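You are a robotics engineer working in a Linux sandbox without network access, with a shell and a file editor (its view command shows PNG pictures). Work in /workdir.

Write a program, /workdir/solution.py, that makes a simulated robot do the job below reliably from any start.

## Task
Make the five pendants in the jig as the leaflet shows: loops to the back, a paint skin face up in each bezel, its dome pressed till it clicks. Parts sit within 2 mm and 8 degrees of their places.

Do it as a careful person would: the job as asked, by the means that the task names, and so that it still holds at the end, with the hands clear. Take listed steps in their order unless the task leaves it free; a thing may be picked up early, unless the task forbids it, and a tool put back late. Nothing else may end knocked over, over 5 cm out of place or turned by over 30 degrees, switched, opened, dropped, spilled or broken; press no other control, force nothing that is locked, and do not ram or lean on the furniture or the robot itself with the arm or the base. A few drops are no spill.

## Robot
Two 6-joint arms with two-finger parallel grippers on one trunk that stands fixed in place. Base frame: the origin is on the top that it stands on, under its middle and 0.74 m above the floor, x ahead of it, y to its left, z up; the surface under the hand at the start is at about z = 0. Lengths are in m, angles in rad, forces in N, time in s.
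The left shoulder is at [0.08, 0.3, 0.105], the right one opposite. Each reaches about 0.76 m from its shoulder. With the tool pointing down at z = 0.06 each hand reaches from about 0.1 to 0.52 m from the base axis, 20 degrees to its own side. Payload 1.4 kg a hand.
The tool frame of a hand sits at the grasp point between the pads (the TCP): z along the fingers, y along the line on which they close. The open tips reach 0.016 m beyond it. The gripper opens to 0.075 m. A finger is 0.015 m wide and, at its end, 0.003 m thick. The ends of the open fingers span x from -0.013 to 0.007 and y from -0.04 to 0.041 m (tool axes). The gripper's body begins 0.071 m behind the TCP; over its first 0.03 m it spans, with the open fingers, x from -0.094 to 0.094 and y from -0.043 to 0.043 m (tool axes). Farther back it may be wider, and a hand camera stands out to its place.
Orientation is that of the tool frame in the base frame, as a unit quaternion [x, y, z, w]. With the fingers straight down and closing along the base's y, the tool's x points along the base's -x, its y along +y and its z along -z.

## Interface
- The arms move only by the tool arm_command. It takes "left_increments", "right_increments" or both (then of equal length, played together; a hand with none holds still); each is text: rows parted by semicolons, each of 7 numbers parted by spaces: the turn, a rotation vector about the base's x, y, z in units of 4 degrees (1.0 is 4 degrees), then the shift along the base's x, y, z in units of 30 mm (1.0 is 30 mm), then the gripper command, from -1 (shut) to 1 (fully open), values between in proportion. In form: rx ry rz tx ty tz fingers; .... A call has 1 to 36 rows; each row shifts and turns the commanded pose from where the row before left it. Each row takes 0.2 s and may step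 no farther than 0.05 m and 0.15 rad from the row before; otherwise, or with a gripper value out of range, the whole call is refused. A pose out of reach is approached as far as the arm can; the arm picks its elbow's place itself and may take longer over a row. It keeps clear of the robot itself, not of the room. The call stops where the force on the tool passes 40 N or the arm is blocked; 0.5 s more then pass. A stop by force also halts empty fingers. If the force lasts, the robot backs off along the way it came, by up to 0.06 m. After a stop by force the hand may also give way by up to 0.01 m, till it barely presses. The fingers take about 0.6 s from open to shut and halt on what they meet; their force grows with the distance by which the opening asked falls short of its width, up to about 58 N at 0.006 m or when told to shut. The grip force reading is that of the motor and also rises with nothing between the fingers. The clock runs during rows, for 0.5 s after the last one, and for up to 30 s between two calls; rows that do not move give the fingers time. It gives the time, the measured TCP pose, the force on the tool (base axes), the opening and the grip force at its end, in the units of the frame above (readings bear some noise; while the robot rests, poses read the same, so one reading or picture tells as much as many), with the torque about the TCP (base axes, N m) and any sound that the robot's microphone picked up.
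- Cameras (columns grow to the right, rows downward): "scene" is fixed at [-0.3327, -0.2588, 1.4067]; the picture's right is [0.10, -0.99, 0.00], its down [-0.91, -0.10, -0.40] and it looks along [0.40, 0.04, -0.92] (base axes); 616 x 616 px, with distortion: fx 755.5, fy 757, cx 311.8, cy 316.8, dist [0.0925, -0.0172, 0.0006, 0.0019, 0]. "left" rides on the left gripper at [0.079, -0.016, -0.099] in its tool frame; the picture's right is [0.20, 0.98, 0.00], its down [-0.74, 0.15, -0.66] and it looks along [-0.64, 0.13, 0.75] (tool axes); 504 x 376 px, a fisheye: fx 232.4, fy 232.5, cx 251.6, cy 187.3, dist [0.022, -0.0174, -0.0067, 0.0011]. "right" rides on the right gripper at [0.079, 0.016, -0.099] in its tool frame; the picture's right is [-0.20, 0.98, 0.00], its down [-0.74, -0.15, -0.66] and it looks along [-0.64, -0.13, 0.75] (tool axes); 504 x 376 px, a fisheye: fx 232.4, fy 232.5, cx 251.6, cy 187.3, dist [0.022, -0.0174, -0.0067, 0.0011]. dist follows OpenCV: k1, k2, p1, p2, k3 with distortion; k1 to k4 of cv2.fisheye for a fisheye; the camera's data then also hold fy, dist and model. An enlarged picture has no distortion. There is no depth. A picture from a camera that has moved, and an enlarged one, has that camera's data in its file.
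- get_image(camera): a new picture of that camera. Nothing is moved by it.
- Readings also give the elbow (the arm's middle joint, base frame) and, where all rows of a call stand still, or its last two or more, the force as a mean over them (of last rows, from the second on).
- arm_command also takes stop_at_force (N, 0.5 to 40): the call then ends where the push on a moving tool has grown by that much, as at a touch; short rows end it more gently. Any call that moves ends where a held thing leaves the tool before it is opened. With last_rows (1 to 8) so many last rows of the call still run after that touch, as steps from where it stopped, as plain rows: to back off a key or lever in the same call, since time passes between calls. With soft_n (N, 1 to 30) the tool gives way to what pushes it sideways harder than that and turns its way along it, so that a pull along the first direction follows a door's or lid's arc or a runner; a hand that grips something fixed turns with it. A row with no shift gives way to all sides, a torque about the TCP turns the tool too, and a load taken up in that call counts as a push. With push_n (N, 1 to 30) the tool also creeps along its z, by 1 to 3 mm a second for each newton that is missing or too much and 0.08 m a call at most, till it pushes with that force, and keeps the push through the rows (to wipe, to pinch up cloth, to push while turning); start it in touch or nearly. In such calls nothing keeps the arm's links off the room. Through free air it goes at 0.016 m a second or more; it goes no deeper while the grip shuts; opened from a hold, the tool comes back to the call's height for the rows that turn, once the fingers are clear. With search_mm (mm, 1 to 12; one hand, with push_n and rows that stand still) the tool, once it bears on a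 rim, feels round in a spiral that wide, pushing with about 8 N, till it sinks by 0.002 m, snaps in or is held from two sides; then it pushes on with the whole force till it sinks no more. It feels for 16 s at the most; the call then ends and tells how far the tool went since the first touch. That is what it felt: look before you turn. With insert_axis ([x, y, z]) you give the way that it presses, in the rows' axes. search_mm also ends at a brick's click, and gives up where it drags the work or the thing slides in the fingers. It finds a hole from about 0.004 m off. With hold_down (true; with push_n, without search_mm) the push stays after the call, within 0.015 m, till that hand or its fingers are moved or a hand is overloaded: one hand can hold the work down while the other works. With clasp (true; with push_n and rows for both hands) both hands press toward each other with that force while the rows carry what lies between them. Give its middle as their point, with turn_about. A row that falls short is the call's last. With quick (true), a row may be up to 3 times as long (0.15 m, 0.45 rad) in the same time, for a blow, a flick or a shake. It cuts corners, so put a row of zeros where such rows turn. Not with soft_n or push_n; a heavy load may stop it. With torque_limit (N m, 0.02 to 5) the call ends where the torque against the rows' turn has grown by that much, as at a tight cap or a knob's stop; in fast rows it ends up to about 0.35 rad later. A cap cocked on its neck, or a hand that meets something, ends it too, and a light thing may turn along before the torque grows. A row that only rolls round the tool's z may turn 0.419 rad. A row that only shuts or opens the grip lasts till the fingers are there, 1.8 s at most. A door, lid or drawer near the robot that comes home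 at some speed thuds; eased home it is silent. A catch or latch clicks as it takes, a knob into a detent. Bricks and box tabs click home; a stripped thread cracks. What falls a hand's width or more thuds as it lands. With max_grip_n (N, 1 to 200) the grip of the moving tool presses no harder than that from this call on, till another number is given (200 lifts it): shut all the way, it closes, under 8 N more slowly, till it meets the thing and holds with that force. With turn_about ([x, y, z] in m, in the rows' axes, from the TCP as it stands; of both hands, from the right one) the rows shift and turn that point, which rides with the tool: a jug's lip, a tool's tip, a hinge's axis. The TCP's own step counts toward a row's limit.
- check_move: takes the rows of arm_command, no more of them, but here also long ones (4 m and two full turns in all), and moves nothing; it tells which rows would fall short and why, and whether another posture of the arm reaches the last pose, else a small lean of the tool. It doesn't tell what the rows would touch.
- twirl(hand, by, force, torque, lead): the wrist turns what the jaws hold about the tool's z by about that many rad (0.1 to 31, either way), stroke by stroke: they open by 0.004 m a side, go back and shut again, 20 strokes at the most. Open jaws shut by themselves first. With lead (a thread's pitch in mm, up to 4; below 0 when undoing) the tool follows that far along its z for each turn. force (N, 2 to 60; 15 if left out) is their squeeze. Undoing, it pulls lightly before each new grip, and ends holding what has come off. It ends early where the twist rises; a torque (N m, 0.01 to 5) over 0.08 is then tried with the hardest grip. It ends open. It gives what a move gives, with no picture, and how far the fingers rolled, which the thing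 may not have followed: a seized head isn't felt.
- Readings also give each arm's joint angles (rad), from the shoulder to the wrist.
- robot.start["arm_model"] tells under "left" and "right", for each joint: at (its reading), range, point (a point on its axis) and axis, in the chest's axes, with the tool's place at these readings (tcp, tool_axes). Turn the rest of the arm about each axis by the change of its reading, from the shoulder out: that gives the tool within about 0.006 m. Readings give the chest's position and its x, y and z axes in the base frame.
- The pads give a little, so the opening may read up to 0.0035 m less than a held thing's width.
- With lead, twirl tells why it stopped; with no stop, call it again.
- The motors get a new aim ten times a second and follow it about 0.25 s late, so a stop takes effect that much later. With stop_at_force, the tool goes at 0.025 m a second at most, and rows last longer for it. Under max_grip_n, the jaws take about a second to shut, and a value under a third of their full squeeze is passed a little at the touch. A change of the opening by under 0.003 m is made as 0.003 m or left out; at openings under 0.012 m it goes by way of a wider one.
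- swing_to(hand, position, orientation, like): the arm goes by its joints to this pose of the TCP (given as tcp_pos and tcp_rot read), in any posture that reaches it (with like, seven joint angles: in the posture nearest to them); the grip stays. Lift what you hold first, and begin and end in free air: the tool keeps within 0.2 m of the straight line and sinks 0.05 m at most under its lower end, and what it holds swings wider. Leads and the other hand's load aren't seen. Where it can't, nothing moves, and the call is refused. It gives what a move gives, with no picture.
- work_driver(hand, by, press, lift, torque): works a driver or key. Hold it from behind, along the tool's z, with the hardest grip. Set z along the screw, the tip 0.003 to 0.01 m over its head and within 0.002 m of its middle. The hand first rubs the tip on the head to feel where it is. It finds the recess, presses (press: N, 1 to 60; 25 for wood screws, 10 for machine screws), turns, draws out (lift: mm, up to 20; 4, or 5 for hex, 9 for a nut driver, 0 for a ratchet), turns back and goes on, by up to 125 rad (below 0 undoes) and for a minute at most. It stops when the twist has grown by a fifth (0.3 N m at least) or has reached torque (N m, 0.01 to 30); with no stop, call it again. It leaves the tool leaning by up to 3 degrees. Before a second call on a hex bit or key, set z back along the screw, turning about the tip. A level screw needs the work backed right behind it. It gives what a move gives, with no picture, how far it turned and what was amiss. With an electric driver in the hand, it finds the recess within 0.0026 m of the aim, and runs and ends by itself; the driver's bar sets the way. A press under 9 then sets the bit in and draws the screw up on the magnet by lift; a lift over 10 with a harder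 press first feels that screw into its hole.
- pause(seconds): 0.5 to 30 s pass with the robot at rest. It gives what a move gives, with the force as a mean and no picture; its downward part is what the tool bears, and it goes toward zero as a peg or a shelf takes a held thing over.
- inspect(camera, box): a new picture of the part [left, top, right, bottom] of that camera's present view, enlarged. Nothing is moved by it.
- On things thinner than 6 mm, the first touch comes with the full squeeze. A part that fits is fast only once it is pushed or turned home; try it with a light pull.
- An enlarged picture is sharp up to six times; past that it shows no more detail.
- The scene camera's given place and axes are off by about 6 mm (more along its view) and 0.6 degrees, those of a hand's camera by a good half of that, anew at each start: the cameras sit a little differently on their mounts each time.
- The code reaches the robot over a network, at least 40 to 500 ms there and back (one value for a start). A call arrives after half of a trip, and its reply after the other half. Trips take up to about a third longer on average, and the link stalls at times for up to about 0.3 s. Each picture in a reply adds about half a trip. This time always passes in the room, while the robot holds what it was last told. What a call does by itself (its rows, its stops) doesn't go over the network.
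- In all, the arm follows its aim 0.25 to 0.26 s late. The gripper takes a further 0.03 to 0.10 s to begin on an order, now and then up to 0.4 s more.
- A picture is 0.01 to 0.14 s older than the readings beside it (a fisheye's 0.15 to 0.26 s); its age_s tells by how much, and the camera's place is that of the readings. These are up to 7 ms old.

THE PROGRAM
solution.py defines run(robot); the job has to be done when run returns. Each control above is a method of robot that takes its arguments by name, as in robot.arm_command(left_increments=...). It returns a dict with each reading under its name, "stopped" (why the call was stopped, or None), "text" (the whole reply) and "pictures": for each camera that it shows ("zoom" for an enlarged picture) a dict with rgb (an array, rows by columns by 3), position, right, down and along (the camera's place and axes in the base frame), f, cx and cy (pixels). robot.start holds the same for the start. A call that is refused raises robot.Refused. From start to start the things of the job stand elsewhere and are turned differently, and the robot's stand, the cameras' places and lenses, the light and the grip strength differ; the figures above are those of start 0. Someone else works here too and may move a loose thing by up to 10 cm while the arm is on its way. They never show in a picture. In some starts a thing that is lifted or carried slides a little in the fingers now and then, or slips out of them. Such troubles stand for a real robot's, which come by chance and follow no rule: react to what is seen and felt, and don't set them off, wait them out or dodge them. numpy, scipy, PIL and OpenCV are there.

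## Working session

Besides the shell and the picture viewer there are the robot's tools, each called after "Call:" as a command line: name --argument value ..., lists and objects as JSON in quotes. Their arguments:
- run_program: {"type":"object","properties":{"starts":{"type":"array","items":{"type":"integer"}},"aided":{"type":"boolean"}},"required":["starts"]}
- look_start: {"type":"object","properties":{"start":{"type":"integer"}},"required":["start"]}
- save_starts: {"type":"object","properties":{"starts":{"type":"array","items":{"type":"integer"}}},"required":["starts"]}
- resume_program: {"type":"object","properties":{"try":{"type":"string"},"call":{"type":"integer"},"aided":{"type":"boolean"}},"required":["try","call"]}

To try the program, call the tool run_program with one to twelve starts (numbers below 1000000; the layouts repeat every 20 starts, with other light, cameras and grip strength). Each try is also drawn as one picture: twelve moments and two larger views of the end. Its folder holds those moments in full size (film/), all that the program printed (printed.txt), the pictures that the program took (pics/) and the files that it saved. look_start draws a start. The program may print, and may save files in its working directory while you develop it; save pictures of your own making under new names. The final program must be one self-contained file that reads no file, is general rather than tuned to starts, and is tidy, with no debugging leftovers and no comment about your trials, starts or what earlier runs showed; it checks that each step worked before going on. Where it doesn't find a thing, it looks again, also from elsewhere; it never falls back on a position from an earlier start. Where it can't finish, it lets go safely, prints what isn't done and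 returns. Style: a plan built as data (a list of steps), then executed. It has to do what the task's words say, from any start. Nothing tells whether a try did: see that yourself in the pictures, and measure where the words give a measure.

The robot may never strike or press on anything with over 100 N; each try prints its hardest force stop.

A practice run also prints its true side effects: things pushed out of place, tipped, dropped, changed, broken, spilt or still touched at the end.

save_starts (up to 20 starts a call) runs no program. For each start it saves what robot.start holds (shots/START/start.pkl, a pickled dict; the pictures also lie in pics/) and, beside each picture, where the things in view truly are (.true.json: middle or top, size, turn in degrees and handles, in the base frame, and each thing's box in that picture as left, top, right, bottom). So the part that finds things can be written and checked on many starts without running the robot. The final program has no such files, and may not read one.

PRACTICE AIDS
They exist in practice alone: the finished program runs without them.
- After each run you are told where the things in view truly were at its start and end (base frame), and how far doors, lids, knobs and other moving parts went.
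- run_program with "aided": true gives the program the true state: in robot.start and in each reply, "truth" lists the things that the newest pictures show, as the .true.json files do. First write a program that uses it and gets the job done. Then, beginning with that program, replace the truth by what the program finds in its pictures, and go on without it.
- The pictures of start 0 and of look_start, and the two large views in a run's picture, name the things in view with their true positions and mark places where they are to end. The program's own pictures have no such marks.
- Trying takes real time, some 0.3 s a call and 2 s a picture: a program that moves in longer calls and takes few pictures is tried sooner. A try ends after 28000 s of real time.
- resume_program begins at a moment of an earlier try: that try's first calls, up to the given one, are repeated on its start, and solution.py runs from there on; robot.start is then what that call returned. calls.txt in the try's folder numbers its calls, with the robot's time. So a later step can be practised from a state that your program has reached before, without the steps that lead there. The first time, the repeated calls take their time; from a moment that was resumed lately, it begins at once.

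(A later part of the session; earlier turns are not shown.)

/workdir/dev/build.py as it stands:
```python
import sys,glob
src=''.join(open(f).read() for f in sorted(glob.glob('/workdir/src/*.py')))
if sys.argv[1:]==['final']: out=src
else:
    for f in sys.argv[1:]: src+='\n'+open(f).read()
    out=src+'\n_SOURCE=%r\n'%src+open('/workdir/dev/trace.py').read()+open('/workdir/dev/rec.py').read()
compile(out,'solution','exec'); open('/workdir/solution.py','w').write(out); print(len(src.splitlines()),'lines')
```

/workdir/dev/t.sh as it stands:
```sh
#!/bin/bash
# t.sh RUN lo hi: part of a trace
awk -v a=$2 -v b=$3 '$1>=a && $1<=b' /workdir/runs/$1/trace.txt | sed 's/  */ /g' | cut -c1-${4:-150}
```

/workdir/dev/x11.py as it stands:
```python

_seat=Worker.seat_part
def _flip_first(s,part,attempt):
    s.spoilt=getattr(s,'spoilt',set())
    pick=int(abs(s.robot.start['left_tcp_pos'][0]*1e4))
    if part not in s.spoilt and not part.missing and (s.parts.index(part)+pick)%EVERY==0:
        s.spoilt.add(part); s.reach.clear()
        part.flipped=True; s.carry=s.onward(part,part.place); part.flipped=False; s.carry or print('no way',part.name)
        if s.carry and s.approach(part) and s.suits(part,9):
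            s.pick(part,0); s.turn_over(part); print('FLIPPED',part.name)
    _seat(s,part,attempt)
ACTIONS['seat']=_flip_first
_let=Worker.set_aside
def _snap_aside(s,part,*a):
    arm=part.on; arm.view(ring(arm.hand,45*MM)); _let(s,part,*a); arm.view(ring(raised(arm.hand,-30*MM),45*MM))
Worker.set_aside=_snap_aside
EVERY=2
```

Call:
run_program --starts '[40,58]'

```text
start 40: the program ran to its end; ended at 253 s after 128 calls; force stops 0; side effects: pd bezel4 is still touched; picture: runs/035_start40/film.png
truly, at the start (base frame, m): round bezel middle [0.184, -0.075, 0.02], turned -101.0 degrees; round paint skin middle [0.204, -0.432, 0.016], turned -93.0 degrees; oval bezel middle [0.253, 0.122, 0.02], turned -115.0 degrees; oval paint skin middle [0.296, 0.034, 0.016], turned -114.0 degrees; round bezel middle [0.254, -0.1, 0.02], turned -105.0 degrees; round paint skin middle [0.319, 0.1, 0.016], turned -109.0 degrees; square bezel middle [0.207, -0.009, 0.02], turned -102.0 degrees; square paint skin middle [0.213, -0.501, 0.016], turned -78.0 degrees; square bezel middle [0.229, 0.056, 0.02], turned -121.0 degrees; square paint skin middle [0.273, -0.032, 0.016], turned -99.0 degrees; round glass dome middle [0.139, -0.51, 0.021], turned -91.0 degrees; oval glass dome middle [0.222, -0.571, 0.021], turned -87.0 degrees; round glass dome middle [0.157, -0.649, 0.021], turned -83.0 degrees; square glass dome middle [0.131, -0.441, 0.021], turned -79.0 degrees; square glass dome middle [0.148, -0.58, 0.021], turned -75.0 degrees; leaflet middle [0.506, -0.311, 0.133], turned -98.0 degrees
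truly, at the end (base frame, m): round bezel middle [0.235, -0.216, 0.021], turned -91.0 degrees; round paint skin middle [0.204, -0.432, 0.016], turned -93.0 degrees; oval bezel middle [0.253, 0.122, 0.02], turned -115.0 degrees; oval paint skin middle [0.296, 0.034, 0.016], turned -114.0 degrees; round bezel middle [0.235, -0.344, 0.021], turned -90.0 degrees; round paint skin middle [0.319, 0.1, 0.016], turned -109.0 degrees; square bezel middle [0.297, -0.246, 0.021], turned -90.0 degrees; square paint skin middle [0.213, -0.501, 0.016], turned -78.0 degrees; square bezel middle [0.308, -0.202, 0.068], turned -91.0 degrees; square paint skin middle [0.273, -0.032, 0.016], turned -99.0 degrees; round glass dome middle [0.139, -0.51, 0.021], turned -91.0 degrees; oval glass dome middle [0.222, -0.571, 0.021], turned -87.0 degrees; round glass dome middle [0.157, -0.649, 0.021], turned -83.0 degrees; square glass dome middle [0.148, -0.58, 0.021], turned -75.0 degrees; leaflet middle [0.506, -0.311, 0.133], turned -98.0 degrees; bezel board middle [0.249, 0.013, 0.008], turned -109.0 degrees
pick(part,0); s.turn_over(part); print('FLIPPED',part.name)
                    ~~~~~~~~~~~^^^^^^
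  File "solution.py", line 1944, in g
    ctx['w']=s; say('==',n,*[getattr(x,'name',getattr(x,'side','')) if not hasattr(x,'ndim') else (x[:2,3]*1000).round() for x in a]); r=f(s,*a,**k)
                                                                                                                                         ~^^^^^^^^^^
  File "solution.py", line 1673, in turn_over
    self.set_aside(part, -STEEP, swing)
    ~~~~~~~~~~~~~~^^^^^^^^^^^^^^^^^^^^^
  File "solution.py", line 1944, in g
    ctx['w']=s; say('==',n,*[getattr(x,'name',getattr(x,'side','')) if not hasattr(x,'ndim') else (x[:2,3]*1000).round() for x in a]); r=f(s,*a,**k)
                                                                                                   ~^^^^^^
IndexError: invalid index to scalar variable.

start 58: the program ran to its end; ended at 77 s after 37 calls; force stops 0; side effects: pd bezel2 is still touched; picture: runs/035_start58/film.png
truly, at the start (base frame, m): round bezel middle [0.208, 0.183, 0.02], turned -99.0 degrees; round paint skin middle [0.309, -0.263, 0.016], turned -123.0 degrees; oval bezel middle [0.268, 0.383, 0.02], turned -113.0 degrees; oval paint skin middle [0.315, 0.296, 0.016], turned -112.0 degrees; round bezel middle [0.279, 0.161, 0.02], turned -103.0 degrees; round paint skin middle [0.335, 0.363, 0.016], turned -107.0 degrees; square bezel middle [0.228, 0.25, 0.02], turned -100.0 degrees; square paint skin middle [0.282, -0.328, 0.016], turned -108.0 degrees; square bezel middle [0.248, 0.315, 0.02], turned -119.0 degrees; square paint skin middle [0.295, 0.229, 0.016], turned -97.0 degrees; round glass dome middle [0.214, -0.299, 0.021], turned -121.0 degrees; oval glass dome middle [0.255, -0.392, 0.021], turned -117.0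 degrees; round glass dome middle [0.16, -0.429, 0.021], turned -113.0 degrees; square glass dome middle [0.241, -0.235, 0.021], turned -109.0 degrees; square glass dome middle [0.187, -0.364, 0.021], turned -105.0 degrees; bezel board middle [0.27, 0.273, 0.008], turned -107.0 degrees
truly, at the end (base frame, m): round bezel middle [0.208, 0.183, 0.02], turned -99.0 degrees; round paint skin middle [0.309, -0.263, 0.016], turned -123.0 degrees; oval bezel middle [0.268, 0.383, 0.02], turned -113.0 degrees; oval paint skin middle [0.315, 0.296, 0.016], turned -112.0 degrees; round bezel middle [0.307, -0.118, 0.069], turned -121.0 degrees; round paint skin middle [0.335, 0.363, 0.016], turned -107.0 degrees; square bezel middle [0.228, 0.25, 0.02], turned -100.0 degrees; square paint skin middle [0.282, -0.328, 0.016], turned -108.0 degrees; square bezel middle [0.248, 0.315, 0.02], turned -119.0 degrees; square paint skin middle [0.295, 0.229, 0.016], turned -97.0 degrees; round glass dome middle [0.214, -0.299, 0.021], turned -121.0 degrees; oval glass dome middle [0.255, -0.392, 0.021], turned -117.0 degrees; square glass dome middle [0.241, -0.235, 0.021], turned -109.0 degrees; bezel board middle [0.27, 0.273, 0.008], turned -107.0 degrees; leaflet middle [0.51, -0.07, 0.133], turned -95.0 degrees; dome board middle [0.235, -0.346, 0.008], turned -113.0 degrees
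pick(part,0); s.turn_over(part); print('FLIPPED',part.name)
                    ~~~~~~~~~~~^^^^^^
  File "solution.py", line 1944, in g
    ctx['w']=s; say('==',n,*[getattr(x,'name',getattr(x,'side','')) if not hasattr(x,'ndim') else (x[:2,3]*1000).round() for x in a]); r=f(s,*a,**k)
                                                                                                                                         ~^^^^^^^^^^
  File "solution.py", line 1673, in turn_over
    self.set_aside(part, -STEEP, swing)
    ~~~~~~~~~~~~~~^^^^^^^^^^^^^^^^^^^^^
  File "solution.py", line 1944, in g
    ctx['w']=s; say('==',n,*[getattr(x,'name',getattr(x,'side','')) if not hasattr(x,'ndim') else (x[:2,3]*1000).round() for x in a]); r=f(s,*a,**k)
                                                                                                   ~^^^^^^
IndexError: invalid index to scalar variable.
```

```bash
cd /workdir; sed -i "s/if not hasattr(x,'ndim') else/if getattr(x,'ndim',0)<2 else/" dev/trace.py; python3 dev/build.py dev/x11.py
```

```text
1881 lines
```

Call:
run_program --starts '[40,58]'

```text
start 40: the program ran to its end; ended at 2267 s after 1113 calls; force stops 0; side effects: none; picture: runs/036_start40/film.png
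truly, at the start (base frame, m): round bezel middle [0.184, -0.075, 0.02], turned -101.0 degrees; round paint skin middle [0.204, -0.432, 0.016], turned -93.0 degrees; oval bezel middle [0.253, 0.122, 0.02], turned -115.0 degrees; oval paint skin middle [0.296, 0.034, 0.016], turned -114.0 degrees; round bezel middle [0.254, -0.1, 0.02], turned -105.0 degrees; round paint skin middle [0.319, 0.1, 0.016], turned -109.0 degrees; square bezel middle [0.207, -0.009, 0.02], turned -102.0 degrees; square paint skin middle [0.213, -0.501, 0.016], turned -78.0 degrees; square bezel middle [0.229, 0.056, 0.02], turned -121.0 degrees; square paint skin middle [0.273, -0.032, 0.016], turned -99.0 degrees; round glass dome middle [0.139, -0.51, 0.021], turned -91.0 degrees; oval glass dome middle [0.222, -0.571, 0.021], turned -87.0 degrees; round glass dome middle [0.157, -0.649, 0.021], turned -83.0 degrees; square glass dome middle [0.131, -0.441, 0.021], turned -79.0 degrees; square glass dome middle [0.148, -0.58, 0.021], turned -75.0 degrees; leaflet middle [0.506, -0.311, 0.133], turned -98.0 degrees
truly, at the end (base frame, m): round bezel middle [0.235, -0.216, 0.021], turned -91.0 degrees; round paint skin middle [0.231, -0.216, 0.019], turned -156.0 degrees; oval bezel middle [0.235, -0.28, 0.021], turned -92.0 degrees; oval paint skin middle [0.23, -0.28, 0.019], turned -93.0 degrees; round bezel middle [0.234, -0.344, 0.021], turned -91.0 degrees; round paint skin middle [0.23, -0.344, 0.019], turned 134.0 degrees; square bezel middle [0.297, -0.246, 0.021], turned -90.0 degrees; square paint skin middle [0.292, -0.246, 0.019], turned -90.0 degrees; square bezel middle [0.297, -0.314, 0.021], turned -91.0 degrees; square paint skin middle [0.293, -0.314, 0.019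], turned -91.0 degrees; round glass dome middle [0.23, -0.344, 0.027], turned -91.0 degrees; oval glass dome middle [0.231, -0.28, 0.027], turned 89.0 degrees; round glass dome middle [0.231, -0.216, 0.027], turned -82.0 degrees; square glass dome middle [0.293, -0.314, 0.027], turned -91.0 degrees; square glass dome middle [0.292, -0.246, 0.027], turned -90.0 degrees; leaflet middle [0.506, -0.311, 0.133], turned -98.0 degrees
FLIPPED gold square bezel
no way copper oval bezel
FLIPPED pink round skin
FLIPPED blue round skin
FLIPPED clear square dome
FLIPPED clear oval dome

start 58: the program ran to its end; ended at 3935 s after 1523 calls; force stops 0; side effects: none; picture: runs/036_start58/film.png
truly, at the start (base frame, m): round bezel middle [0.208, 0.183, 0.02], turned -99.0 degrees; round paint skin middle [0.309, -0.263, 0.016], turned -123.0 degrees; oval bezel middle [0.268, 0.383, 0.02], turned -113.0 degrees; oval paint skin middle [0.315, 0.296, 0.016], turned -112.0 degrees; round bezel middle [0.279, 0.161, 0.02], turned -103.0 degrees; round paint skin middle [0.335, 0.363, 0.016], turned -107.0 degrees; square bezel middle [0.228, 0.25, 0.02], turned -100.0 degrees; square paint skin middle [0.282, -0.328, 0.016], turned -108.0 degrees; square bezel middle [0.248, 0.315, 0.02], turned -119.0 degrees; square paint skin middle [0.295, 0.229, 0.016], turned -97.0 degrees; round glass dome middle [0.214, -0.299, 0.021], turned -121.0 degrees; oval glass dome middle [0.255, -0.392, 0.021], turned -117.0 degrees; round glass dome middle [0.16, -0.429, 0.021], turned -113.0 degrees; square glass dome middle [0.241, -0.235, 0.021], turned -109.0 degrees; square glass dome middle [0.187, -0.364, 0.021], turned -105.0 degrees; bezel board middle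 [0.27, 0.273, 0.008], turned -107.0 degrees
truly, at the end (base frame, m): round bezel middle [0.235, 0.033, 0.021], turned -105.0 degrees; round paint skin middle [0.231, 0.034, 0.019], turned -161.0 degrees; oval bezel middle [0.234, -0.03, 0.021], turned -91.0 degrees; oval paint skin middle [0.23, -0.03, 0.019], turned 89.0 degrees; round bezel middle [0.327, 0.091, 0.005], turned -56.0 degrees; round paint skin middle [0.335, 0.363, 0.016], turned -107.0 degrees; square bezel middle [0.297, 0.004, 0.021], turned -90.0 degrees; square paint skin middle [0.293, 0.004, 0.019], turned -90.0 degrees; square bezel middle [0.297, -0.064, 0.021], turned -91.0 degrees; square paint skin middle [0.292, -0.064, 0.019], turned 89.0 degrees; round glass dome middle [0.229, 0.034, 0.027], turned -61.0 degrees; oval glass dome middle [0.23, -0.03, 0.027], turned -90.0 degrees; round glass dome middle [0.16, -0.429, 0.021], turned -112.0 degrees; square glass dome middle [0.293, 0.004, 0.027], turned -91.0 degrees; square glass dome middle [0.292, -0.064, 0.027], turned 0.0 degrees; bezel board middle [0.269, 0.273, 0.008], turned -107.0 degrees
FLIPPED silver round bezel
To seat the silver round bezel: the left arm was halted: stopped in row 5 (left hand): the held thin
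To seat the silver round bezel: the silver round bezel is nowhere to be seen.
To seat the silver round bezel: the silver round bezel is nowhere to be seen.
FLIPPED gold round bezel
To seat the gold round bezel: no grip suits the gold round bezel.
To seat the gold round bezel: the left hand does not settle where it should.
FLIPPED silver square bezel
Not done: seat the silver round bezel.
Not done: seat the gold round bezel.
Not done: seat the blue round skin.
Not done: seat the clear round dome.
Not done: press the clear round dome.
Not done: seat the clear round dome.
Not done: press the clear round dome.
Not done: check the silver round bezel.
Not done: check the gold round bezel.
```

```bash
cd /workdir; grep -E "PRINT|turn_over|noticed|choose|== look|locate.*(approach|sight|stray)" runs/036_start58/trace.txt | sed 's/  */ /g' | cut -c1-135 | awk '$1>8' | head -110
```

```text
11 noticed clear square dome [ 182. -364. 15.] -104 notice_parts
11 noticed clear round dome [ 155. -429. 15.] -90 notice_parts
11 == look_over [288. 340.]
17 noticed copper oval bezel [264. 386. 15.] -113 notice_parts
21 locate ro-bezel True 0.84/191 x2 [ 1.3 0.0 0.4 | -2.37 2.56 -0.40] sight tilt 1 z 14.6
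23 locate ro-bezel True 0.95/200 x1 [ 0.5 -0.1 -0.0 | 0.55 0.05 -1.30] sight tilt 2 z 13.3
25 locate ro-bezel True 0.91/200 x1 [ 0.2 -0.0 -0.1 | 0.17 -0.07 0.22] sight tilt 2 z 13.5
28 == turn_over silver round bezel
47 PRINT FLIPPED silver round bezel
47 == look_over [177. 98.]
49 noticed silver round bezel [219. 19. 16.] -87 notice_parts
49 choose silver round bezel right turn 0 lean 0 spare 7.0 tips 5.6 cost 0.0 spin 0 seat
54 locate ro-bezel False 0.33/227 x54 [ 1.2 0.4 -3.1 | -0.02 2.01 0.04] sight tilt 1 z 16.0
54 locate ro-bezel^ False 0.31/188 x54 [ 0.2 -1.0 3.9 | 3.23 6.50 1.52] sight tilt 1 z 17.5
54 == look_over [177. 148.]
58 locate ro-bezel True 0.70/220 x41 [ -6.6 -4.0 106.1 | 37.86 8.59 -12.51] notice_stray tilt 7 z -2.5
58 locate ro-bezel^ True 0.90/181 x2 [ 1.2 2.1 105.1 | 37.57 9.08 -13.27] notice_stray tilt 2 z -3.3
58 noticed silver round bezel^ [173. 110. -3.] -5 notice_stray
58 choose silver round bezel^ left turn 330 lean 0 spare 7.0 tips 4.5 cost 0.0 spin 0 POST
62 locate ro-bezel False 0.24/227 x54 [ -0.1 0.1 -8.8 | -18.64 2.37 -0.52] sight tilt 2 z -3.6
62 locate ro-bezel^ True 0.65/185 x54 [ -3.7 0.6 -0.1 | -17.36 -8.53 22.73] sight tilt 2 z 19.2
64 locate ro-bezel^ True 0.65/187 x2 [ 0.1 -0.3 -0.2 | 0.56 0.49 -0.18] sight tilt 2 z 19.0
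66 locate ro-bezel^ True 0.65/188 x2 [ -0.0 -0.1 1.7 | -0.26 -0.08 0.35] sight tilt 2 z 19.4
86 choose silver round bezel^ right turn 180 lean 30 spare 7.0 tips 4.5 cost 0.0 spin 0 POST
91 locate ro-bezel^ True 0.79/143 x2 [ 2.0 -0.6 -2.2 | -0.99 -0.71 -5.63] sight tilt 2 z 9.4
91 choose silver round bezel^ left turn 315 lean 30 spare 7.0 tips 4.5 cost 0.0 spin 0 POST
97 locate ro-bezel^ True 1.00/141 x1 [ 2.9 0.4 -0.3 | -0.22 0.57 -2.40] sight tilt 5 z 7.0
99 locate ro-bezel^ True 0.82/156 x1 [ -0.1 0.0 -0.0 | 1.11 -0.60 -0.29] sight tilt 5 z 6.6
101 locate ro-bezel^ True 0.81/156 x2 [ 0.0 -0.0 -0.1 | 0.20 0.05 -0.43] sight tilt 5 z 6.2
103 locate ro-bezel^ True 0.81/156 x2 [ -0.1 0.0 0.0 | 0.12 -0.42 0.14] sight tilt 5 z 6.3
105 locate ro-bezel^ True 0.83/156 x1 [ 0.1 0.0 0.1 | -0.48 0.36 -0.34] sight tilt 5 z 6.0
107 locate ro-bezel^ True 0.81/156 x2 [ -0.1 0.0 -0.1 | 0.36 -0.35 -0.01] sight tilt 5 z 6.0
109 locate ro-bezel^ True 0.81/156 x2 [ -0.0 0.0 -0.1 | 0.11 -0.08 0.15] sight tilt 5 z 6.1
111 locate ro-bezel^ True 0.81/156 x2 [ -0.0 -0.0 0.1 | -0.01 -0.00 -0.00] sight tilt 5 z 6.1
113 locate ro-bezel^ True 0.81/156 x2 [ 0.0 0.0 -0.1 | -0.28 0.13 -0.01] sight tilt 5 z 6.1
116 == turn_over silver round bezel
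126 PRINT To seat the silver round bezel: the left arm was halted: stopped in row 5 (left hand): the held thing left the tool; the comm
127 == look_over [318. 43.]
130 locate ro-bezel False 0.44/232 x41 [ -1.1 -1.6 132.3 | 15.99 17.53 -0.49] notice_stray tilt 2 z 19.5
130 locate ro-bezel^ True 0.52/189 x41 [ 1.2 -0.0 132.8 | 18.63 18.64 -3.76] notice_stray tilt 1 z 16.2
130 == look_over [318. 93.]
133 locate ro-bezel False 0.38/229 x41 [ -0.5 -0.6 12.3 | 38.79 -40.72 1.88] notice_stray tilt 1 z 5.9
133 locate ro-bezel^ False 0.27/180 x41 [ 0.1 1.3 82.9 | -7.40 -108.44 -1.51] notice_stray tilt 1 z 2.5
133 == look_over [318. -7.]
136 locate ro-bezel True 0.57/235 x41 [ -0.3 3.0 -0.8 | -22.71 41.59 0.14] notice_stray tilt 3 z 20.1
136 locate ro-bezel^ True 0.69/194 x41 [ -1.3 21.3 118.5 | -18.96 42.73 -3.13] notice_stray tilt 18 z 16.9
136 noticed silver round bezel^ [335. 36. 17.] 74 notice_stray
136 choose silver round bezel^ left turn 210 lean 0 spare 7.0 tips 4.5 cost 0.0 spin 0 POST
140 locate ro-bezel False 0.32/231 x54 [ 0.1 -0.3 2.1 | 0.35 -0.36 0.21] sight tilt 18 z 16.9
140 locate ro-bezel^ False 0.32/187 x54 [ -0.1 -0.3 2.0 | 0.22 -0.18 0.48] sight tilt 18 z 17.2
140 == look_from_scene [300. -15.]
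143 noticed silver round bezel^ [227. 32. 16.] -90 notice_parts
144 choose silver round bezel^ left turn 0 lean 0 spare 7.0 tips 5.6 cost 0.0 spin 0 POST
148 locate ro-bezel False 0.32/221 x54 [ -1.6 0.7 -0.5 | -1.20 -1.12 -0.89] sight tilt 2 z 15.1
148 locate ro-bezel^ False 0.33/177 x54 [ 0.6 -1.4 2.4 | 0.23 -0.92 1.91] sight tilt 2 z 17.9
148 == look_from_scene [300. 145.]
151 == look_from_scene [130. -15.]
153 noticed silver round bezel^ [228. -94. 16.] -89 notice_parts
155 choose silver round bezel^ left turn 0 lean 0 spare 7.0 tips 5.6 cost 0.0 spin 0 POST
159 locate ro-bezel False 0.29/224 x54 [ -1.1 0.3 -1.0 | -0.19 -1.55 -0.63] sight tilt 1 z 15.4
159 locate ro-bezel^ False 0.36/180 x54 [ -1.5 1.0 -6.7 | -2.43 2.80 0.48] sight tilt 2 z 16.5
159 == look_from_scene [130. 145.]
162 == look_from_scene [ 300. -175.]
164 == look_from_scene [300. 305.]
166 == look_from_scene [ 130. -175.]
168 noticed silver round bezel^ [227. -94. 16.] -90 notice_parts
170 choose silver round bezel^ left turn 345 lean 0 spare 7.0 tips 5.6 cost 0.0 spin 0 POST
174 locate ro-bezel False 0.35/222 x54 [ -2.0 0.2 0.3 | -0.87 -1.42 0.10] sight tilt 2 z 16.1
174 locate ro-bezel^ False 0.36/179 x54 [ 0.4 1.0 -2.7 | -2.03 -0.63 2.04] sight tilt 1 z 18.0
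174 == look_from_scene [130. 305.]
177 == look_from_scene [ 300. -335.]
179 == look_from_scene [300. 465.]
181 == look_from_scene [ 130. -335.]
183 == look_from_scene [130. 465.]
185 == look_from_scene [ 300. -495.]
187 == look_from_scene [ 130. -495.]
189 == look_over [300. -15.]
192 locate ro-bezel False 0.34/174 x41 [ 0.2 0.1 26.1 | -67.99 -83.33 -0.57] notice_stray tilt 0 z 19.4
192 locate ro-bezel^ False 0.40/136 x41 [ 1.4 1.7 14.0 | -69.26 -82.29 4.01] notice_stray tilt 2 z 24.0
192 == look_over [300. 145.]
196 locate ro-bezel True 0.67/121 x41 [-14.8 13.4 -85.4 | -74.32 88.71 1.13] notice_stray tilt 18 z 11.1
196 locate ro-bezel^ True 0.66/98 x41 [ 6.3 10.4 -89.3 | -73.42 89.82 1.68] notice_stray tilt 11 z 11.7
196 noticed silver round bezel [226. 233. 11.] -86 notice_stray
198 choose silver round bezel left turn 45 lean -18 spare 7.0 tips 7.0 cost 14.9 spin 0 POST
202 locate ro-bezel False 0.35/237 x54 [ 1.0 -0.6 0.3 | -5.15 -6.21 0.98] sight tilt 17 z 14.0
202 locate ro-bezel^ False 0.38/193 x54 [ 1.1 0.8 10.6 | -7.24 -0.01 0.29] sight tilt 17 z 11.4
202 == look_over [130. -15.]
204 locate ro-bezel False 0.24/219 x41 [ 0.1 -0.3 -56.6 | 65.49 41.51 -3.48] notice_stray tilt 0 z 0.5
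204 locate ro-bezel^ False 0.38/177 x41 [ -0.1 -3.3 49.3 | 69.83 39.08 8.03] notice_stray tilt 3 z 12.0
204 == look_over [130. 145.]
207 locate ro-bezel False 0.00/0 x41 [ 0.0 0.0 0.0 | 0.00 0.00 0.00] notice_stray tilt 0 z 4.0
207 locate ro-bezel^ False 0.00/0 x41 [ 0.0 0.0 0.0 | 0.00 0.00 0.00] notice_stray tilt 0 z 4.0
207 == look_over [ 300. -175.]
210 locate ro-bezel False 0.40/205 x41 [ 2.4 -3.9 -149.5 | -67.95 78.80 2.28] notice_stray tilt 3 z 6.3
210 locate ro-bezel^ False 0.36/174 x41 [ 3.0 -2.5 105.3 | -72.72 64.07 -4.02] notice_stray tilt 3 z -0.0
210 == look_over [300. 305.]
214 locate ro-bezel True 0.66/82 x2 [ 0.7 0.1 -112.1 | -73.63 -50.04 0.89] notice_stray tilt 1 z 10.9
214 locate ro-bezel^ True 0.75/104 x41 [ -6.9 4.2 -94.5 | -68.50 -54.04 0.71] notice_stray tilt 7 z 10.7
214 noticed silver round bezel^ [231. 251. 11.] -95 notice_stray
217 choose silver round bezel^ left turn 315 lean -6 spare 7.0 tips 7.0 cost 18.1 spin 0 POST
221 locate ro-bezel False 0.45/233 x54 [ 0.8 0.0 -8.9 | 1.75 -4.47 0.23] sight tilt 6 z 11.5
221 locate ro-bezel^ False 0.34/189 x54 [ 2.1 0.0 1.6 | 1.21 -1.78 1.49] sight tilt 5 z 12.4
221 == look_over [ 130. -175.]
224 locate ro-bezel False 0.50/234 x41 [ 0.6 4.7 153.9 | 82.19 67.63 0.72] notice_stray tilt 3 z 4.7
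224 locate ro-bezel^ True 0.58/191 x41 [ 0.6 2.3 160.6 | 81.28 66.94 2.10] notice_stray tilt 2 z 6.1
224 == look_over [130. 305.]
227 locate ro-bezel False 0.00/0 x41 [ 0.0 0.0 0.0 | 0.00 0.00 0.00] notice_stray tilt 0 z 4.0
227 locate ro-bezel^ False 0.00/0 x41 [ 0.0 0.0 0.0 | 0.00 0.00 0.00] notice_stray tilt 0 z 4.0
227 == look_over [ 300. -335.]
231 locate ro-bezel False 0.41/148 x41 [ 0.7 0.0 1.6 | -0.25 -1.16 -3.74] notice_stray tilt 1 z 6.3
```

```bash
cd /workdir/dev; ./t.sh 036_start58 28 92 130 | grep -v "within" | head -70; OMP_NUM_THREADS=1 python3 v.py 036_start58 47,49,58,62,66,85,91,97,130,133,136,140 4 0.62
```

```text
28 locate ro-bezel True 0.83/165 x2 [ -0.3 -0.4 -4.5 | 1.06 1.08 -0.24] pick tilt 1 z 34.3
28 == turn_over silver round bezel
30 lower l [305.7 51.6 52. ] [ 0.1 0.1 -0.2 | -0.47 0.30 -0.41] lag [-3 13 4 -6 9 -1]
31 fit JIG_AND_PLATE 0.90/516 x1 [ 2.5 0.3 -0.8 | 13.51 -2.07 -2.21] register
33 lower l [358.3 37.5 37. ] [ -0.2 0.1 0.4 | -0.24 0.04 -0.00] lag [ -1 11 8 -12 10 -7]
34 lower l [358.3 37.5 27. ] [ -0.2 0.1 -0.1 | 0.54 -1.80 -0.17] lag [ -3 9 8 -14 10 -8]
35 play {'max_grip_n': 4} w 40.6 F [-0.2, 0.3, 0.1] z 25.9 
40 == set_aside silver round bezel 
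43 lower l [175.1 100.9 28.9] [ -0.5 0.2 -0.1 | -0.96 -0.22 -0.56] lag [ -2 0 13 -16 7 -5]
44 lower l [175.1 100.9 19.9] [ -0.1 0.1 0.1 | -0.06 -0.06 -0.63] lag [ -2 -2 12 -15 7 -6]
45 play {'max_grip_n': 15} w 52.3 F [0.0, -1.0, 0.5] z 19.5 
47 PRINT FLIPPED silver round bezel
47 == look_over [177. 98.]
49 noticed silver round bezel [219. 19. 16.] -87 notice_parts
49 choose silver round bezel right turn 0 lean 0 spare 7.0 tips 5.6 cost 0.0 spin 0 seat
49 == approach silver round bezel
52 lower r [218.9 18.8 46.6] [ 0.2 1.0 -0.5 | -2.72 -2.42 7.84] lag [ -5 19 5 -7 7 -13]
53 fit JIG_AND_PLATE 0.92/550 x1 [ -1.6 1.5 0.2 | -14.43 2.95 -0.80] register
54 locate ro-bezel False 0.33/227 x54 [ 1.2 0.4 -3.1 | -0.02 2.01 0.04] sight tilt 1 z 16.0
54 locate ro-bezel^ False 0.31/188 x54 [ 0.2 -1.0 3.9 | 3.23 6.50 1.52] sight tilt 1 z 17.5
54 == look_over [177. 148.]
57 fit BOARD 1.00/144 x1 [ -0.3 -0.6 -0.1 | 6.27 3.05 -2.45] register
58 locate ro-bezel True 0.70/220 x41 [ -6.6 -4.0 106.1 | 37.86 8.59 -12.51] notice_stray tilt 7 z -2.5
58 locate ro-bezel^ True 0.90/181 x2 [ 1.2 2.1 105.1 | 37.57 9.08 -13.27] notice_stray tilt 2 z -3.3
58 noticed silver round bezel^ [173. 110. -3.] -5 notice_stray
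58 choose silver round bezel^ left turn 330 lean 0 spare 7.0 tips 4.5 cost 0.0 spin 0 POST
58 == approach silver round bezel
60 lower l [172.8 109.3 46. ] [ -0.2 -0.7 -0.3 | 0.64 -0.86 0.88] lag [-3 7 9 -9 8 -3]
61 fit BOARD 0.65/86 x39 [ 1.1 2.7 0.0 | -12.46 14.50 -5.81] register
62 locate ro-bezel False 0.24/227 x54 [ -0.1 0.1 -8.8 | -18.64 2.37 -0.52] sight tilt 2 z -3.6
62 locate ro-bezel^ True 0.65/185 x54 [ -3.7 0.6 -0.1 | -17.36 -8.53 22.73] sight tilt 2 z 19.2
62 == pick silver round bezel 
63 lower l [170.6 107.3 32.9] [ -0.1 -0.2 0.1 | 0.60 0.56 0.95] lag [-1 9 10 -9 9 -2]
64 locate ro-bezel^ True 0.65/187 x2 [ 0.1 -0.3 -0.2 | 0.56 0.49 -0.18] sight tilt 2 z 19.0
65 lower l [171.1 107.8 23.5] [ 0.1 0.2 0.3 | -0.60 0.11 -0.41] lag [ -2 8 10 -10 9 -4]
66 locate ro-bezel^ True 0.65/188 x2 [ -0.0 -0.1 1.7 | -0.26 -0.08 0.35] sight tilt 2 z 19.4
67 play {'max_grip_n': 15} w 40.2 F [-0.1, -0.2, 0.6] z 21.9 
69 locate ro-bezel^ True 0.64/165 x16 [ 0.2 -0.2 2.4 | 0.01 0.08 -0.25] pick tilt 1 z 43.0
69 == put silver round bezel
71 lower l [285.7 150.1 37.8] [ -0.1 -0.2 0.3 | 0.90 0.14 0.04] lag [ -2 5 12 -13 12 -10]
72 fit ro-bezel^ 0.61/165 [ 0.0 -0.0 -0.0 | 0.00 -0.01 0.00] follow
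72 locate ro-bezel^ True 0.61/165 x16 [ 0.1 -0.1 -0.5 | 0.02 0.03 -0.04] follow tilt 0 z 35.0
73 fit BOARD 1.00/72 x27 [ 0.7 -2.3 0.5 | 5.88 -13.67 11.40] register
74 lower l [271.8 149.5 23.8] [ 0.1 -0.0 -0.1 | -0.28 0.66 -0.08] lag [ -1 5 13 -12 12 -9]
75 fit ro-bezel^ 0.63/164 [ -0.0 -0.0 0.0 | 0.01 -0.00 0.00] follow
75 locate ro-bezel^ True 0.66/166 x3 [ -0.2 -0.3 -0.7 | 0.08 -0.01 -0.10] follow tilt 0 z 20.8
76 fit BOARD 1.00/108 x1 [ -0.6 -0.3 -0.4 | 0.37 2.69 -2.22] register
77 lower l [273.8 148.4 23.9] [ 0.0 0.3 -0.3 | 0.80 0.18 0.27] lag [ -4 5 13 -12 10 -10]
78 fit ro-bezel^ 0.64/166 [ 0.0 0.0 -0.0 | -0.00 0.00 -0.00] follow
78 locate ro-bezel^ True 0.67/165 x3 [ 0.0 0.1 0.7 | -0.03 -0.02 0.05] follow tilt 0 z 21.3
79 fit BOARD 1.00/103 x1 [ -0.1 0.1 0.0 | 0.16 -0.20 0.11] register
80 lower l [273.7 148.3 19.5] [ 0.1 0.0 0.2 | -0.55 -0.68 -0.36] lag [ -3 7 11 -10 10 -11]
81 fit ro-bezel^ 0.65/165 [ 0.0 0.0 -0.0 | -0.01 0.01 0.01] follow
82 fit BOARD 1.00/102 x1 [ -0.0 -0.0 0.1 | -0.05 0.08 -0.02] register
83 play {'max_grip_n': 15} w 51.9 F [-0.9, -0.3, 0.5] z 17.5 
86 choose silver round bezel^ right turn 180 lean 30 spare 7.0 tips 4.5 cost 0.0 spin 0 POST
86 == approach silver round bezel
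89 lower r [273.3 148.8 46. ] [ 0.2 -0.0 -0.0 | 0.32 0.69 -0.51] lag [ -5 13 7 -8 11 -14]
90 fit BOARD 0.99/107 x1 [ 0.0 -0.8 -0.9 | -19.92 0.61 3.90] register
91 locate ro-bezel^ True 0.79/143 x2 [ 2.0 -0.6 -2.2 | -0.99 -0.71 -5.63] sight tilt 2 z 9.4
91 choose silver round bezel^ left turn 315 lean 30 spare 7.0 tips 4.5 cost 0.0 spin 0 POST
91 == approach silver round bezelTraceback (most recent call last):
  File "/workdir/dev/v.py", line 7, in <module>
    d=dict(list(R['log'][i][2]['pictures'].values())[0]); d['rgb']=cv2.imdecode(d['rgb'],1); p=Picture(d); im=d['rgb'].copy(); best={}
           ~~~~~~~~~~~~~~~~~~~~~~~~~~~~~~~~~~~~~~~~~^^^
IndexError: list index out of range
```

View /workdir/dev/a.png

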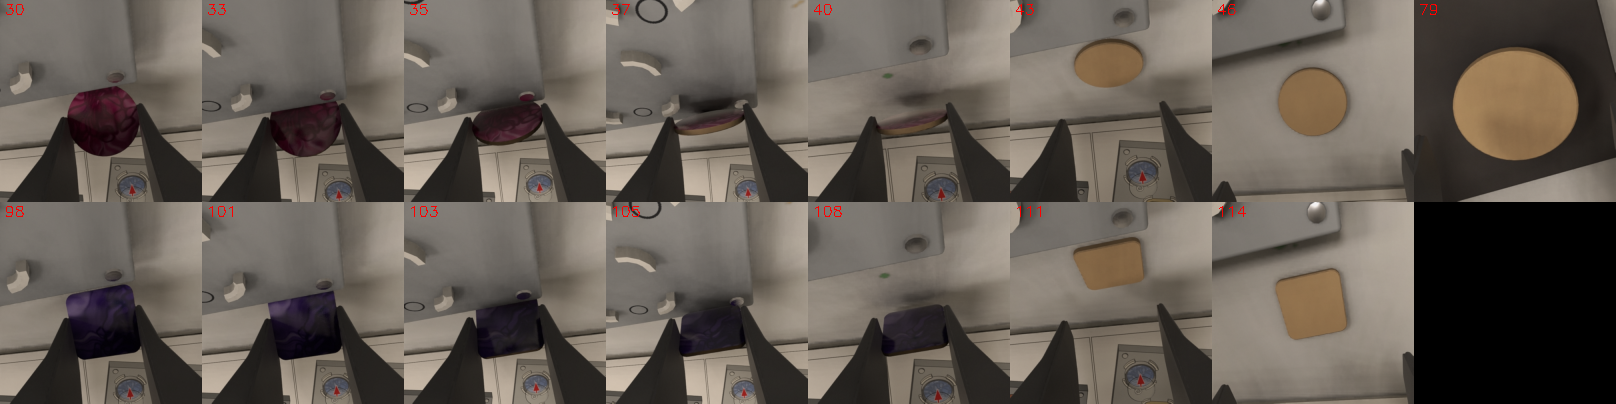

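```bash
cd /workdir/dev; OMP_NUM_THREADS=1 python3 v.py 036_start58 41,49,54,58,61,62,66,69,91,97,130,133,136,140 5 0.55 && echo ok
```

```text
ok
```

View /workdir/dev/a.png

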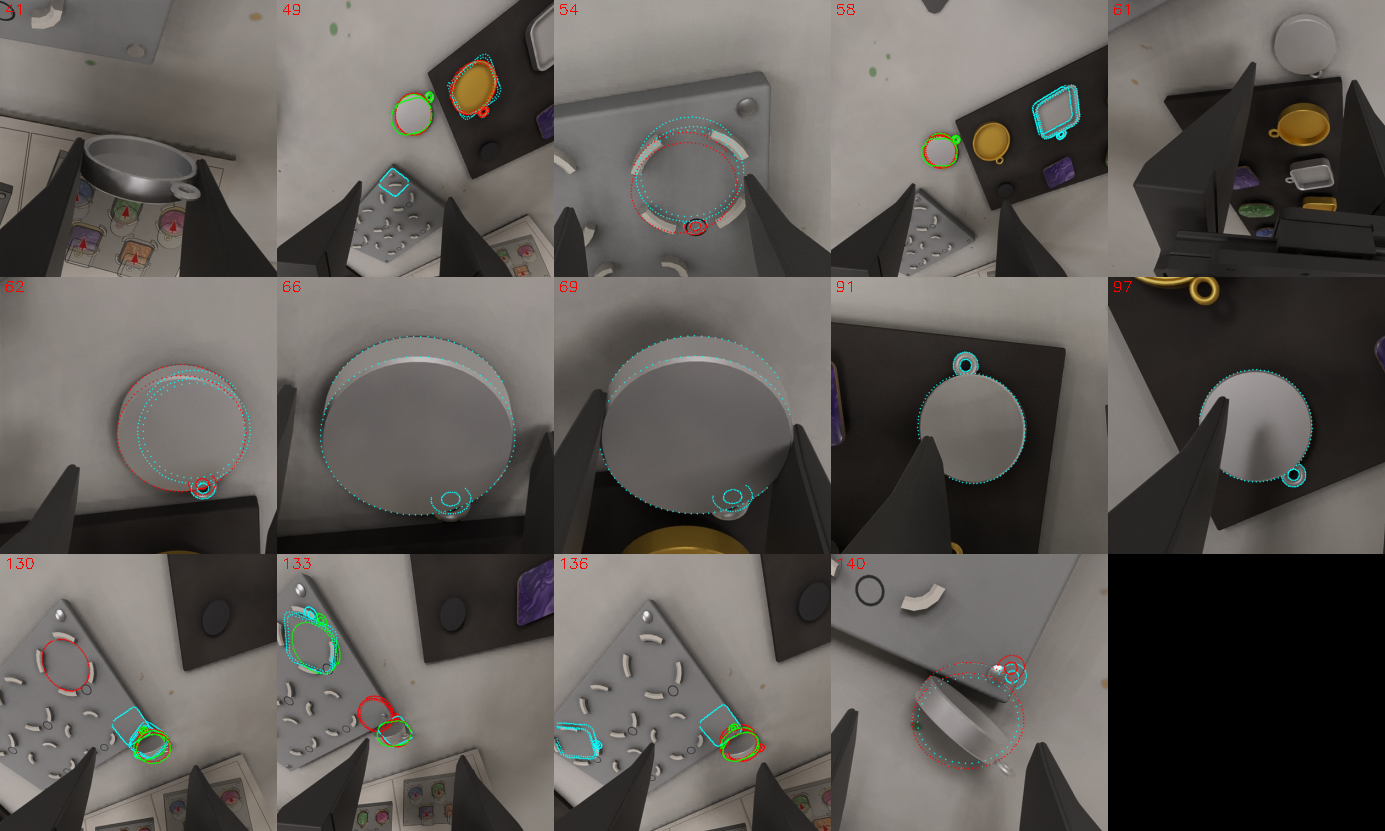

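```bash
cd /workdir/dev; ./t.sh 036_start58 111 127 170 | grep -v "^1[01][0-9] fit" | head -30;  grep -E "PRINT|turn_over|set_aside|noticed|choose" ../runs/036_start58/trace.txt | sed 's/  */ /g' | cut -c1-125 | awk '$1>232' | grep -v "silver round bezel" | head -90
```

```text
111 locate ro-bezel^ True 0.81/156 x2 [ -0.0 -0.0 0.1 | -0.01 -0.00 -0.00] sight tilt 5 z 6.1
111 within [ -0.2 -0.0 0.2 | 0.11 -0.90 1.16] False
112 lower l [267.4 151.7 10.6] [ -0.1 0.1 -0.0 | -0.12 0.40 1.76] lag [ -7 16 24 -33 10 -10]
113 locate ro-bezel^ True 0.81/156 x2 [ 0.0 0.0 -0.1 | -0.28 0.13 -0.01] sight tilt 5 z 6.1
113 within [ -0.1 0.0 -0.0 | 0.17 0.48 1.82] True
114 play {'max_grip_n': 15} w 40.2 F [2.0, -2.6, 4.7] z 11.6 
116 locate ro-bezel^ True 0.84/129 x1 [ 0.1 -0.2 0.3 | -0.38 -0.15 -0.03] pick tilt 4 z 18.2
116 == turn_over silver round bezel
118 lower l [307.1 50.6 52. ] [ -0.2 0.1 0.2 | -1.50 -0.41 -3.44] lag [ -3 13 4 -6 11 -10]
121 lower l [358.2 37.4 37. ] [ -0.2 -0.0 0.0 | 0.70 -0.08 0.61] lag [ -4 10 10 -12 13 -11]
122 lower l [358.2 37.4 27. ] [ -0.1 0.2 -0.1 | -1.16 -0.61 -0.78] lag [ -3 10 8 -12 13 -11]
123 play {'max_grip_n': 4} w 40.6 F [-0.6, 0.0, -0.7] z 26.1 
126 play {} w 29.3 F [0.5, 0.1, -0.3] z 27.2 stopped in row 5 (left hand): the held thing left the tool; the comman 
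126 PRINT To seat the silver round bezel: the left arm was halted: stopped in row 5 (left hand): the held thing left the tool; the commanded pose is now the measured one.
127 == look_over [318. 43.]
394 == turn_over gold round bezel
406 == set_aside gold round bezel 
413 PRINT FLIPPED gold round bezel
415 noticed gold round bezel^ [170. 109. 0.] 41 notice_parts
426 choose gold round bezel^ right turn 0 lean 0 spare 7.0 tips 4.5 cost 0.0 spin 0 POST
430 choose gold round bezel^ left turn 330 lean 0 spare 7.0 tips 4.5 cost 0.0 spin 0 POST
447 choose gold round bezel^ right turn 0 lean 0 spare 7.0 tips 4.5 cost 0.0 spin 0 POST
452 choose gold round bezel right turn 315 lean -12 spare 7.0 tips 4.5 cost 1.2 spin 0 seat
457 PRINT To seat the gold round bezel: no grip suits the gold round bezel.
459 choose gold round bezel^ right turn 345 lean 0 spare 7.0 tips 4.5 cost 0.0 spin 0 POST
463 choose gold round bezel^ left turn 165 lean 0 spare 7.0 tips 4.5 cost 0.0 spin 0 POST
487 choose gold round bezel^ left turn 135 lean 30 spare 7.0 tips 4.5 cost 0.0 spin 0 POST
511 PRINT To seat the gold round bezel: the left hand does not settle where it should.
512 choose gold round bezel^ left turn 30 lean 30 spare 7.0 tips 5.2 cost 0.0 spin 0 POST
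523 == turn_over gold round bezel
535 == set_aside gold round bezel 
544 noticed gold round bezel^ [168. 111. 0.] 71 notice_parts
555 choose gold round bezel^ right turn 0 lean 0 spare 7.0 tips 4.5 cost 0.0 spin 0 POST
560 choose gold round bezel right turn 315 lean -12 spare 7.0 tips 4.5 cost 1.2 spin 0 seat
603 == turn_over silver square bezel
615 == set_aside silver square bezel 
622 PRINT FLIPPED silver square bezel
624 noticed silver square bezel^ [170. 107. -4.] 30 notice_stray
626 choose silver square bezel^ right turn 0 lean 0 spare 7.0 tips 4.5 cost 0.0 spin 0 POST
633 PRINT To seat the silver square bezel: the silver square bezel is not where it was.
636 choose silver square bezel^ right turn 0 lean -12 spare 7.0 tips 5.5 cost 1.2 spin 0 POST
642 noticed silver square bezel^ [171. 106. -4.] 30 notice_stray
644 choose silver square bezel^ right turn 0 lean 0 spare 7.0 tips 4.5 cost 0.0 spin 0 POST
668 choose silver square bezel^ right turn 0 lean 30 spare 7.0 tips 4.5 cost 0.0 spin 0 POST
678 == turn_over silver square bezel
690 == set_aside silver square bezel 
699 noticed silver square bezel^ [ 280. -170. -5.] 120 notice_stray
700 choose silver square bezel^ right turn 180 lean -6 spare 7.0 tips 4.9 cost 0.6 spin 0 POST
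706 choose silver square bezel right turn 180 lean -6 spare 7.0 tips 4.5 cost 0.6 spin 0 POST
712 choose silver square bezel^ right turn 180 lean 0 spare 7.0 tips 4.5 cost 0.0 spin 0 POST
718 choose silver square bezel right turn 180 lean -6 spare 7.0 tips 4.5 cost 0.6 spin 0 POST
723 PRINT To seat the silver square bezel: the silver square bezel is not where it was.
728 choose silver square bezel right turn 180 lean 0 spare 7.0 tips 4.5 cost 0.0 spin 0 POST
731 choose silver square bezel right turn 210 lean 0 spare 7.0 tips 5.1 cost 2.3 spin 0 POST
735 choose silver square bezel right turn 225 lean 0 spare 7.0 tips 4.5 cost 2.4 spin 0 POST
761 choose silver square bezel right turn 0 lean 0 spare 7.0 tips 4.5 cost 0.0 spin 0 seat
788 choose gold square bezel left turn 0 lean -6 spare 7.0 tips 4.5 cost 0.6 spin 0 seat
813 choose copper oval bezel left turn 0 lean 0 spare 7.0 tips 4.5 cost 0.0 spin 0 seat
847 choose pink round skin right turn 0 lean 0 spare 7.0 tips 0.6 cost 0.0 spin 345 seat
882 == turn_over purple square skin
894 == set_aside purple square skin 
901 PRINT FLIPPED purple square skin
903 noticed purple square skin [179. 94. 0.] -60 notice_parts
905 choose purple square skin right turn 0 lean -6 spare 7.0 tips 0.6 cost 0.8 spin 0 seat
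933 choose orange square skin right turn 0 lean 0 spare 7.0 tips 0.6 cost 0.0 spin 0 seat
967 == turn_over green oval skin
979 == set_aside green oval skin 
986 PRINT FLIPPED green oval skin
988 noticed green oval skin [236. 88. -0.] -49 notice_parts
988 choose green oval skin left turn 0 lean 0 spare 7.0 tips 0.6 cost 0.0 spin 0 seat
1024 == turn_over clear square dome
1036 == set_aside clear square dome 
1043 PRINT FLIPPED clear square dome
1045 noticed clear square dome [ 292. -164. 0.] -131 notice_parts
1045 choose clear square dome right turn 0 lean 0 spare 7.0 tips 4.0 cost 0.0 spin 0 seat
1088 == turn_over clear round dome
1100 == set_aside clear round dome 
1107 PRINT FLIPPED clear round dome
1109 noticed clear round dome [ 259. -189. 0.] -90 notice_parts
1109 choose clear round dome right turn 30 lean 0 spare 7.0 tips 4.0 cost 0.0 spin 345 seat
1144 PRINT To press the clear round dome: the clear round dome did not click.
1187 PRINT To press the clear round dome: the clear round dome did not click.
1232 PRINT To press the clear round dome: the clear round dome did not click.
1237 choose gold round bezel right turn 0 lean 0 spare 7.0 tips 5.9 cost 0.0 spin 0 seat
1252 PRINT To seat the gold round bezel: the fingers meet something wider than the gold round bezel.
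1336 PRINT To seat the gold round bezel: the gold round bezel is nowhere to be seen.
1420 PRINT To seat the gold round bezel: the gold round bezel is nowhere to be seen.
1425 PRINT To seat the gold round bezel: the gold round bezel is nowhere to be seen.
1429 PRINT To seat the gold round bezel: the gold round bezel is nowhere to be seen.
1433 PRINT To seat the gold round bezel: the gold round bezel is nowhere to be seen.
1437 PRINT To seat the gold round bezel: the gold round bezel is nowhere to be seen.
1440 choose clear square dome right turn 270 lean 0 spare 7.0 tips 4.0 cost 0.0 spin 90 seat
1472 choose clear oval dome right turn 0 lean 0 spare 7.0 tips 4.0 cost 0.0 spin 0 seat
1522 PRINT Not done: seat the gold round bezel.
1522 PRINT Not done: seat the blue round skin.
1522 PRINT Not done: seat the clear round dome.
1522 PRINT Not done: press the clear round dome.
1522 PRINT Not done: seat the clear round dome.
1522 PRINT Not done: press the clear round dome.
1522 PRINT Not done: check the gold round bezel.
```

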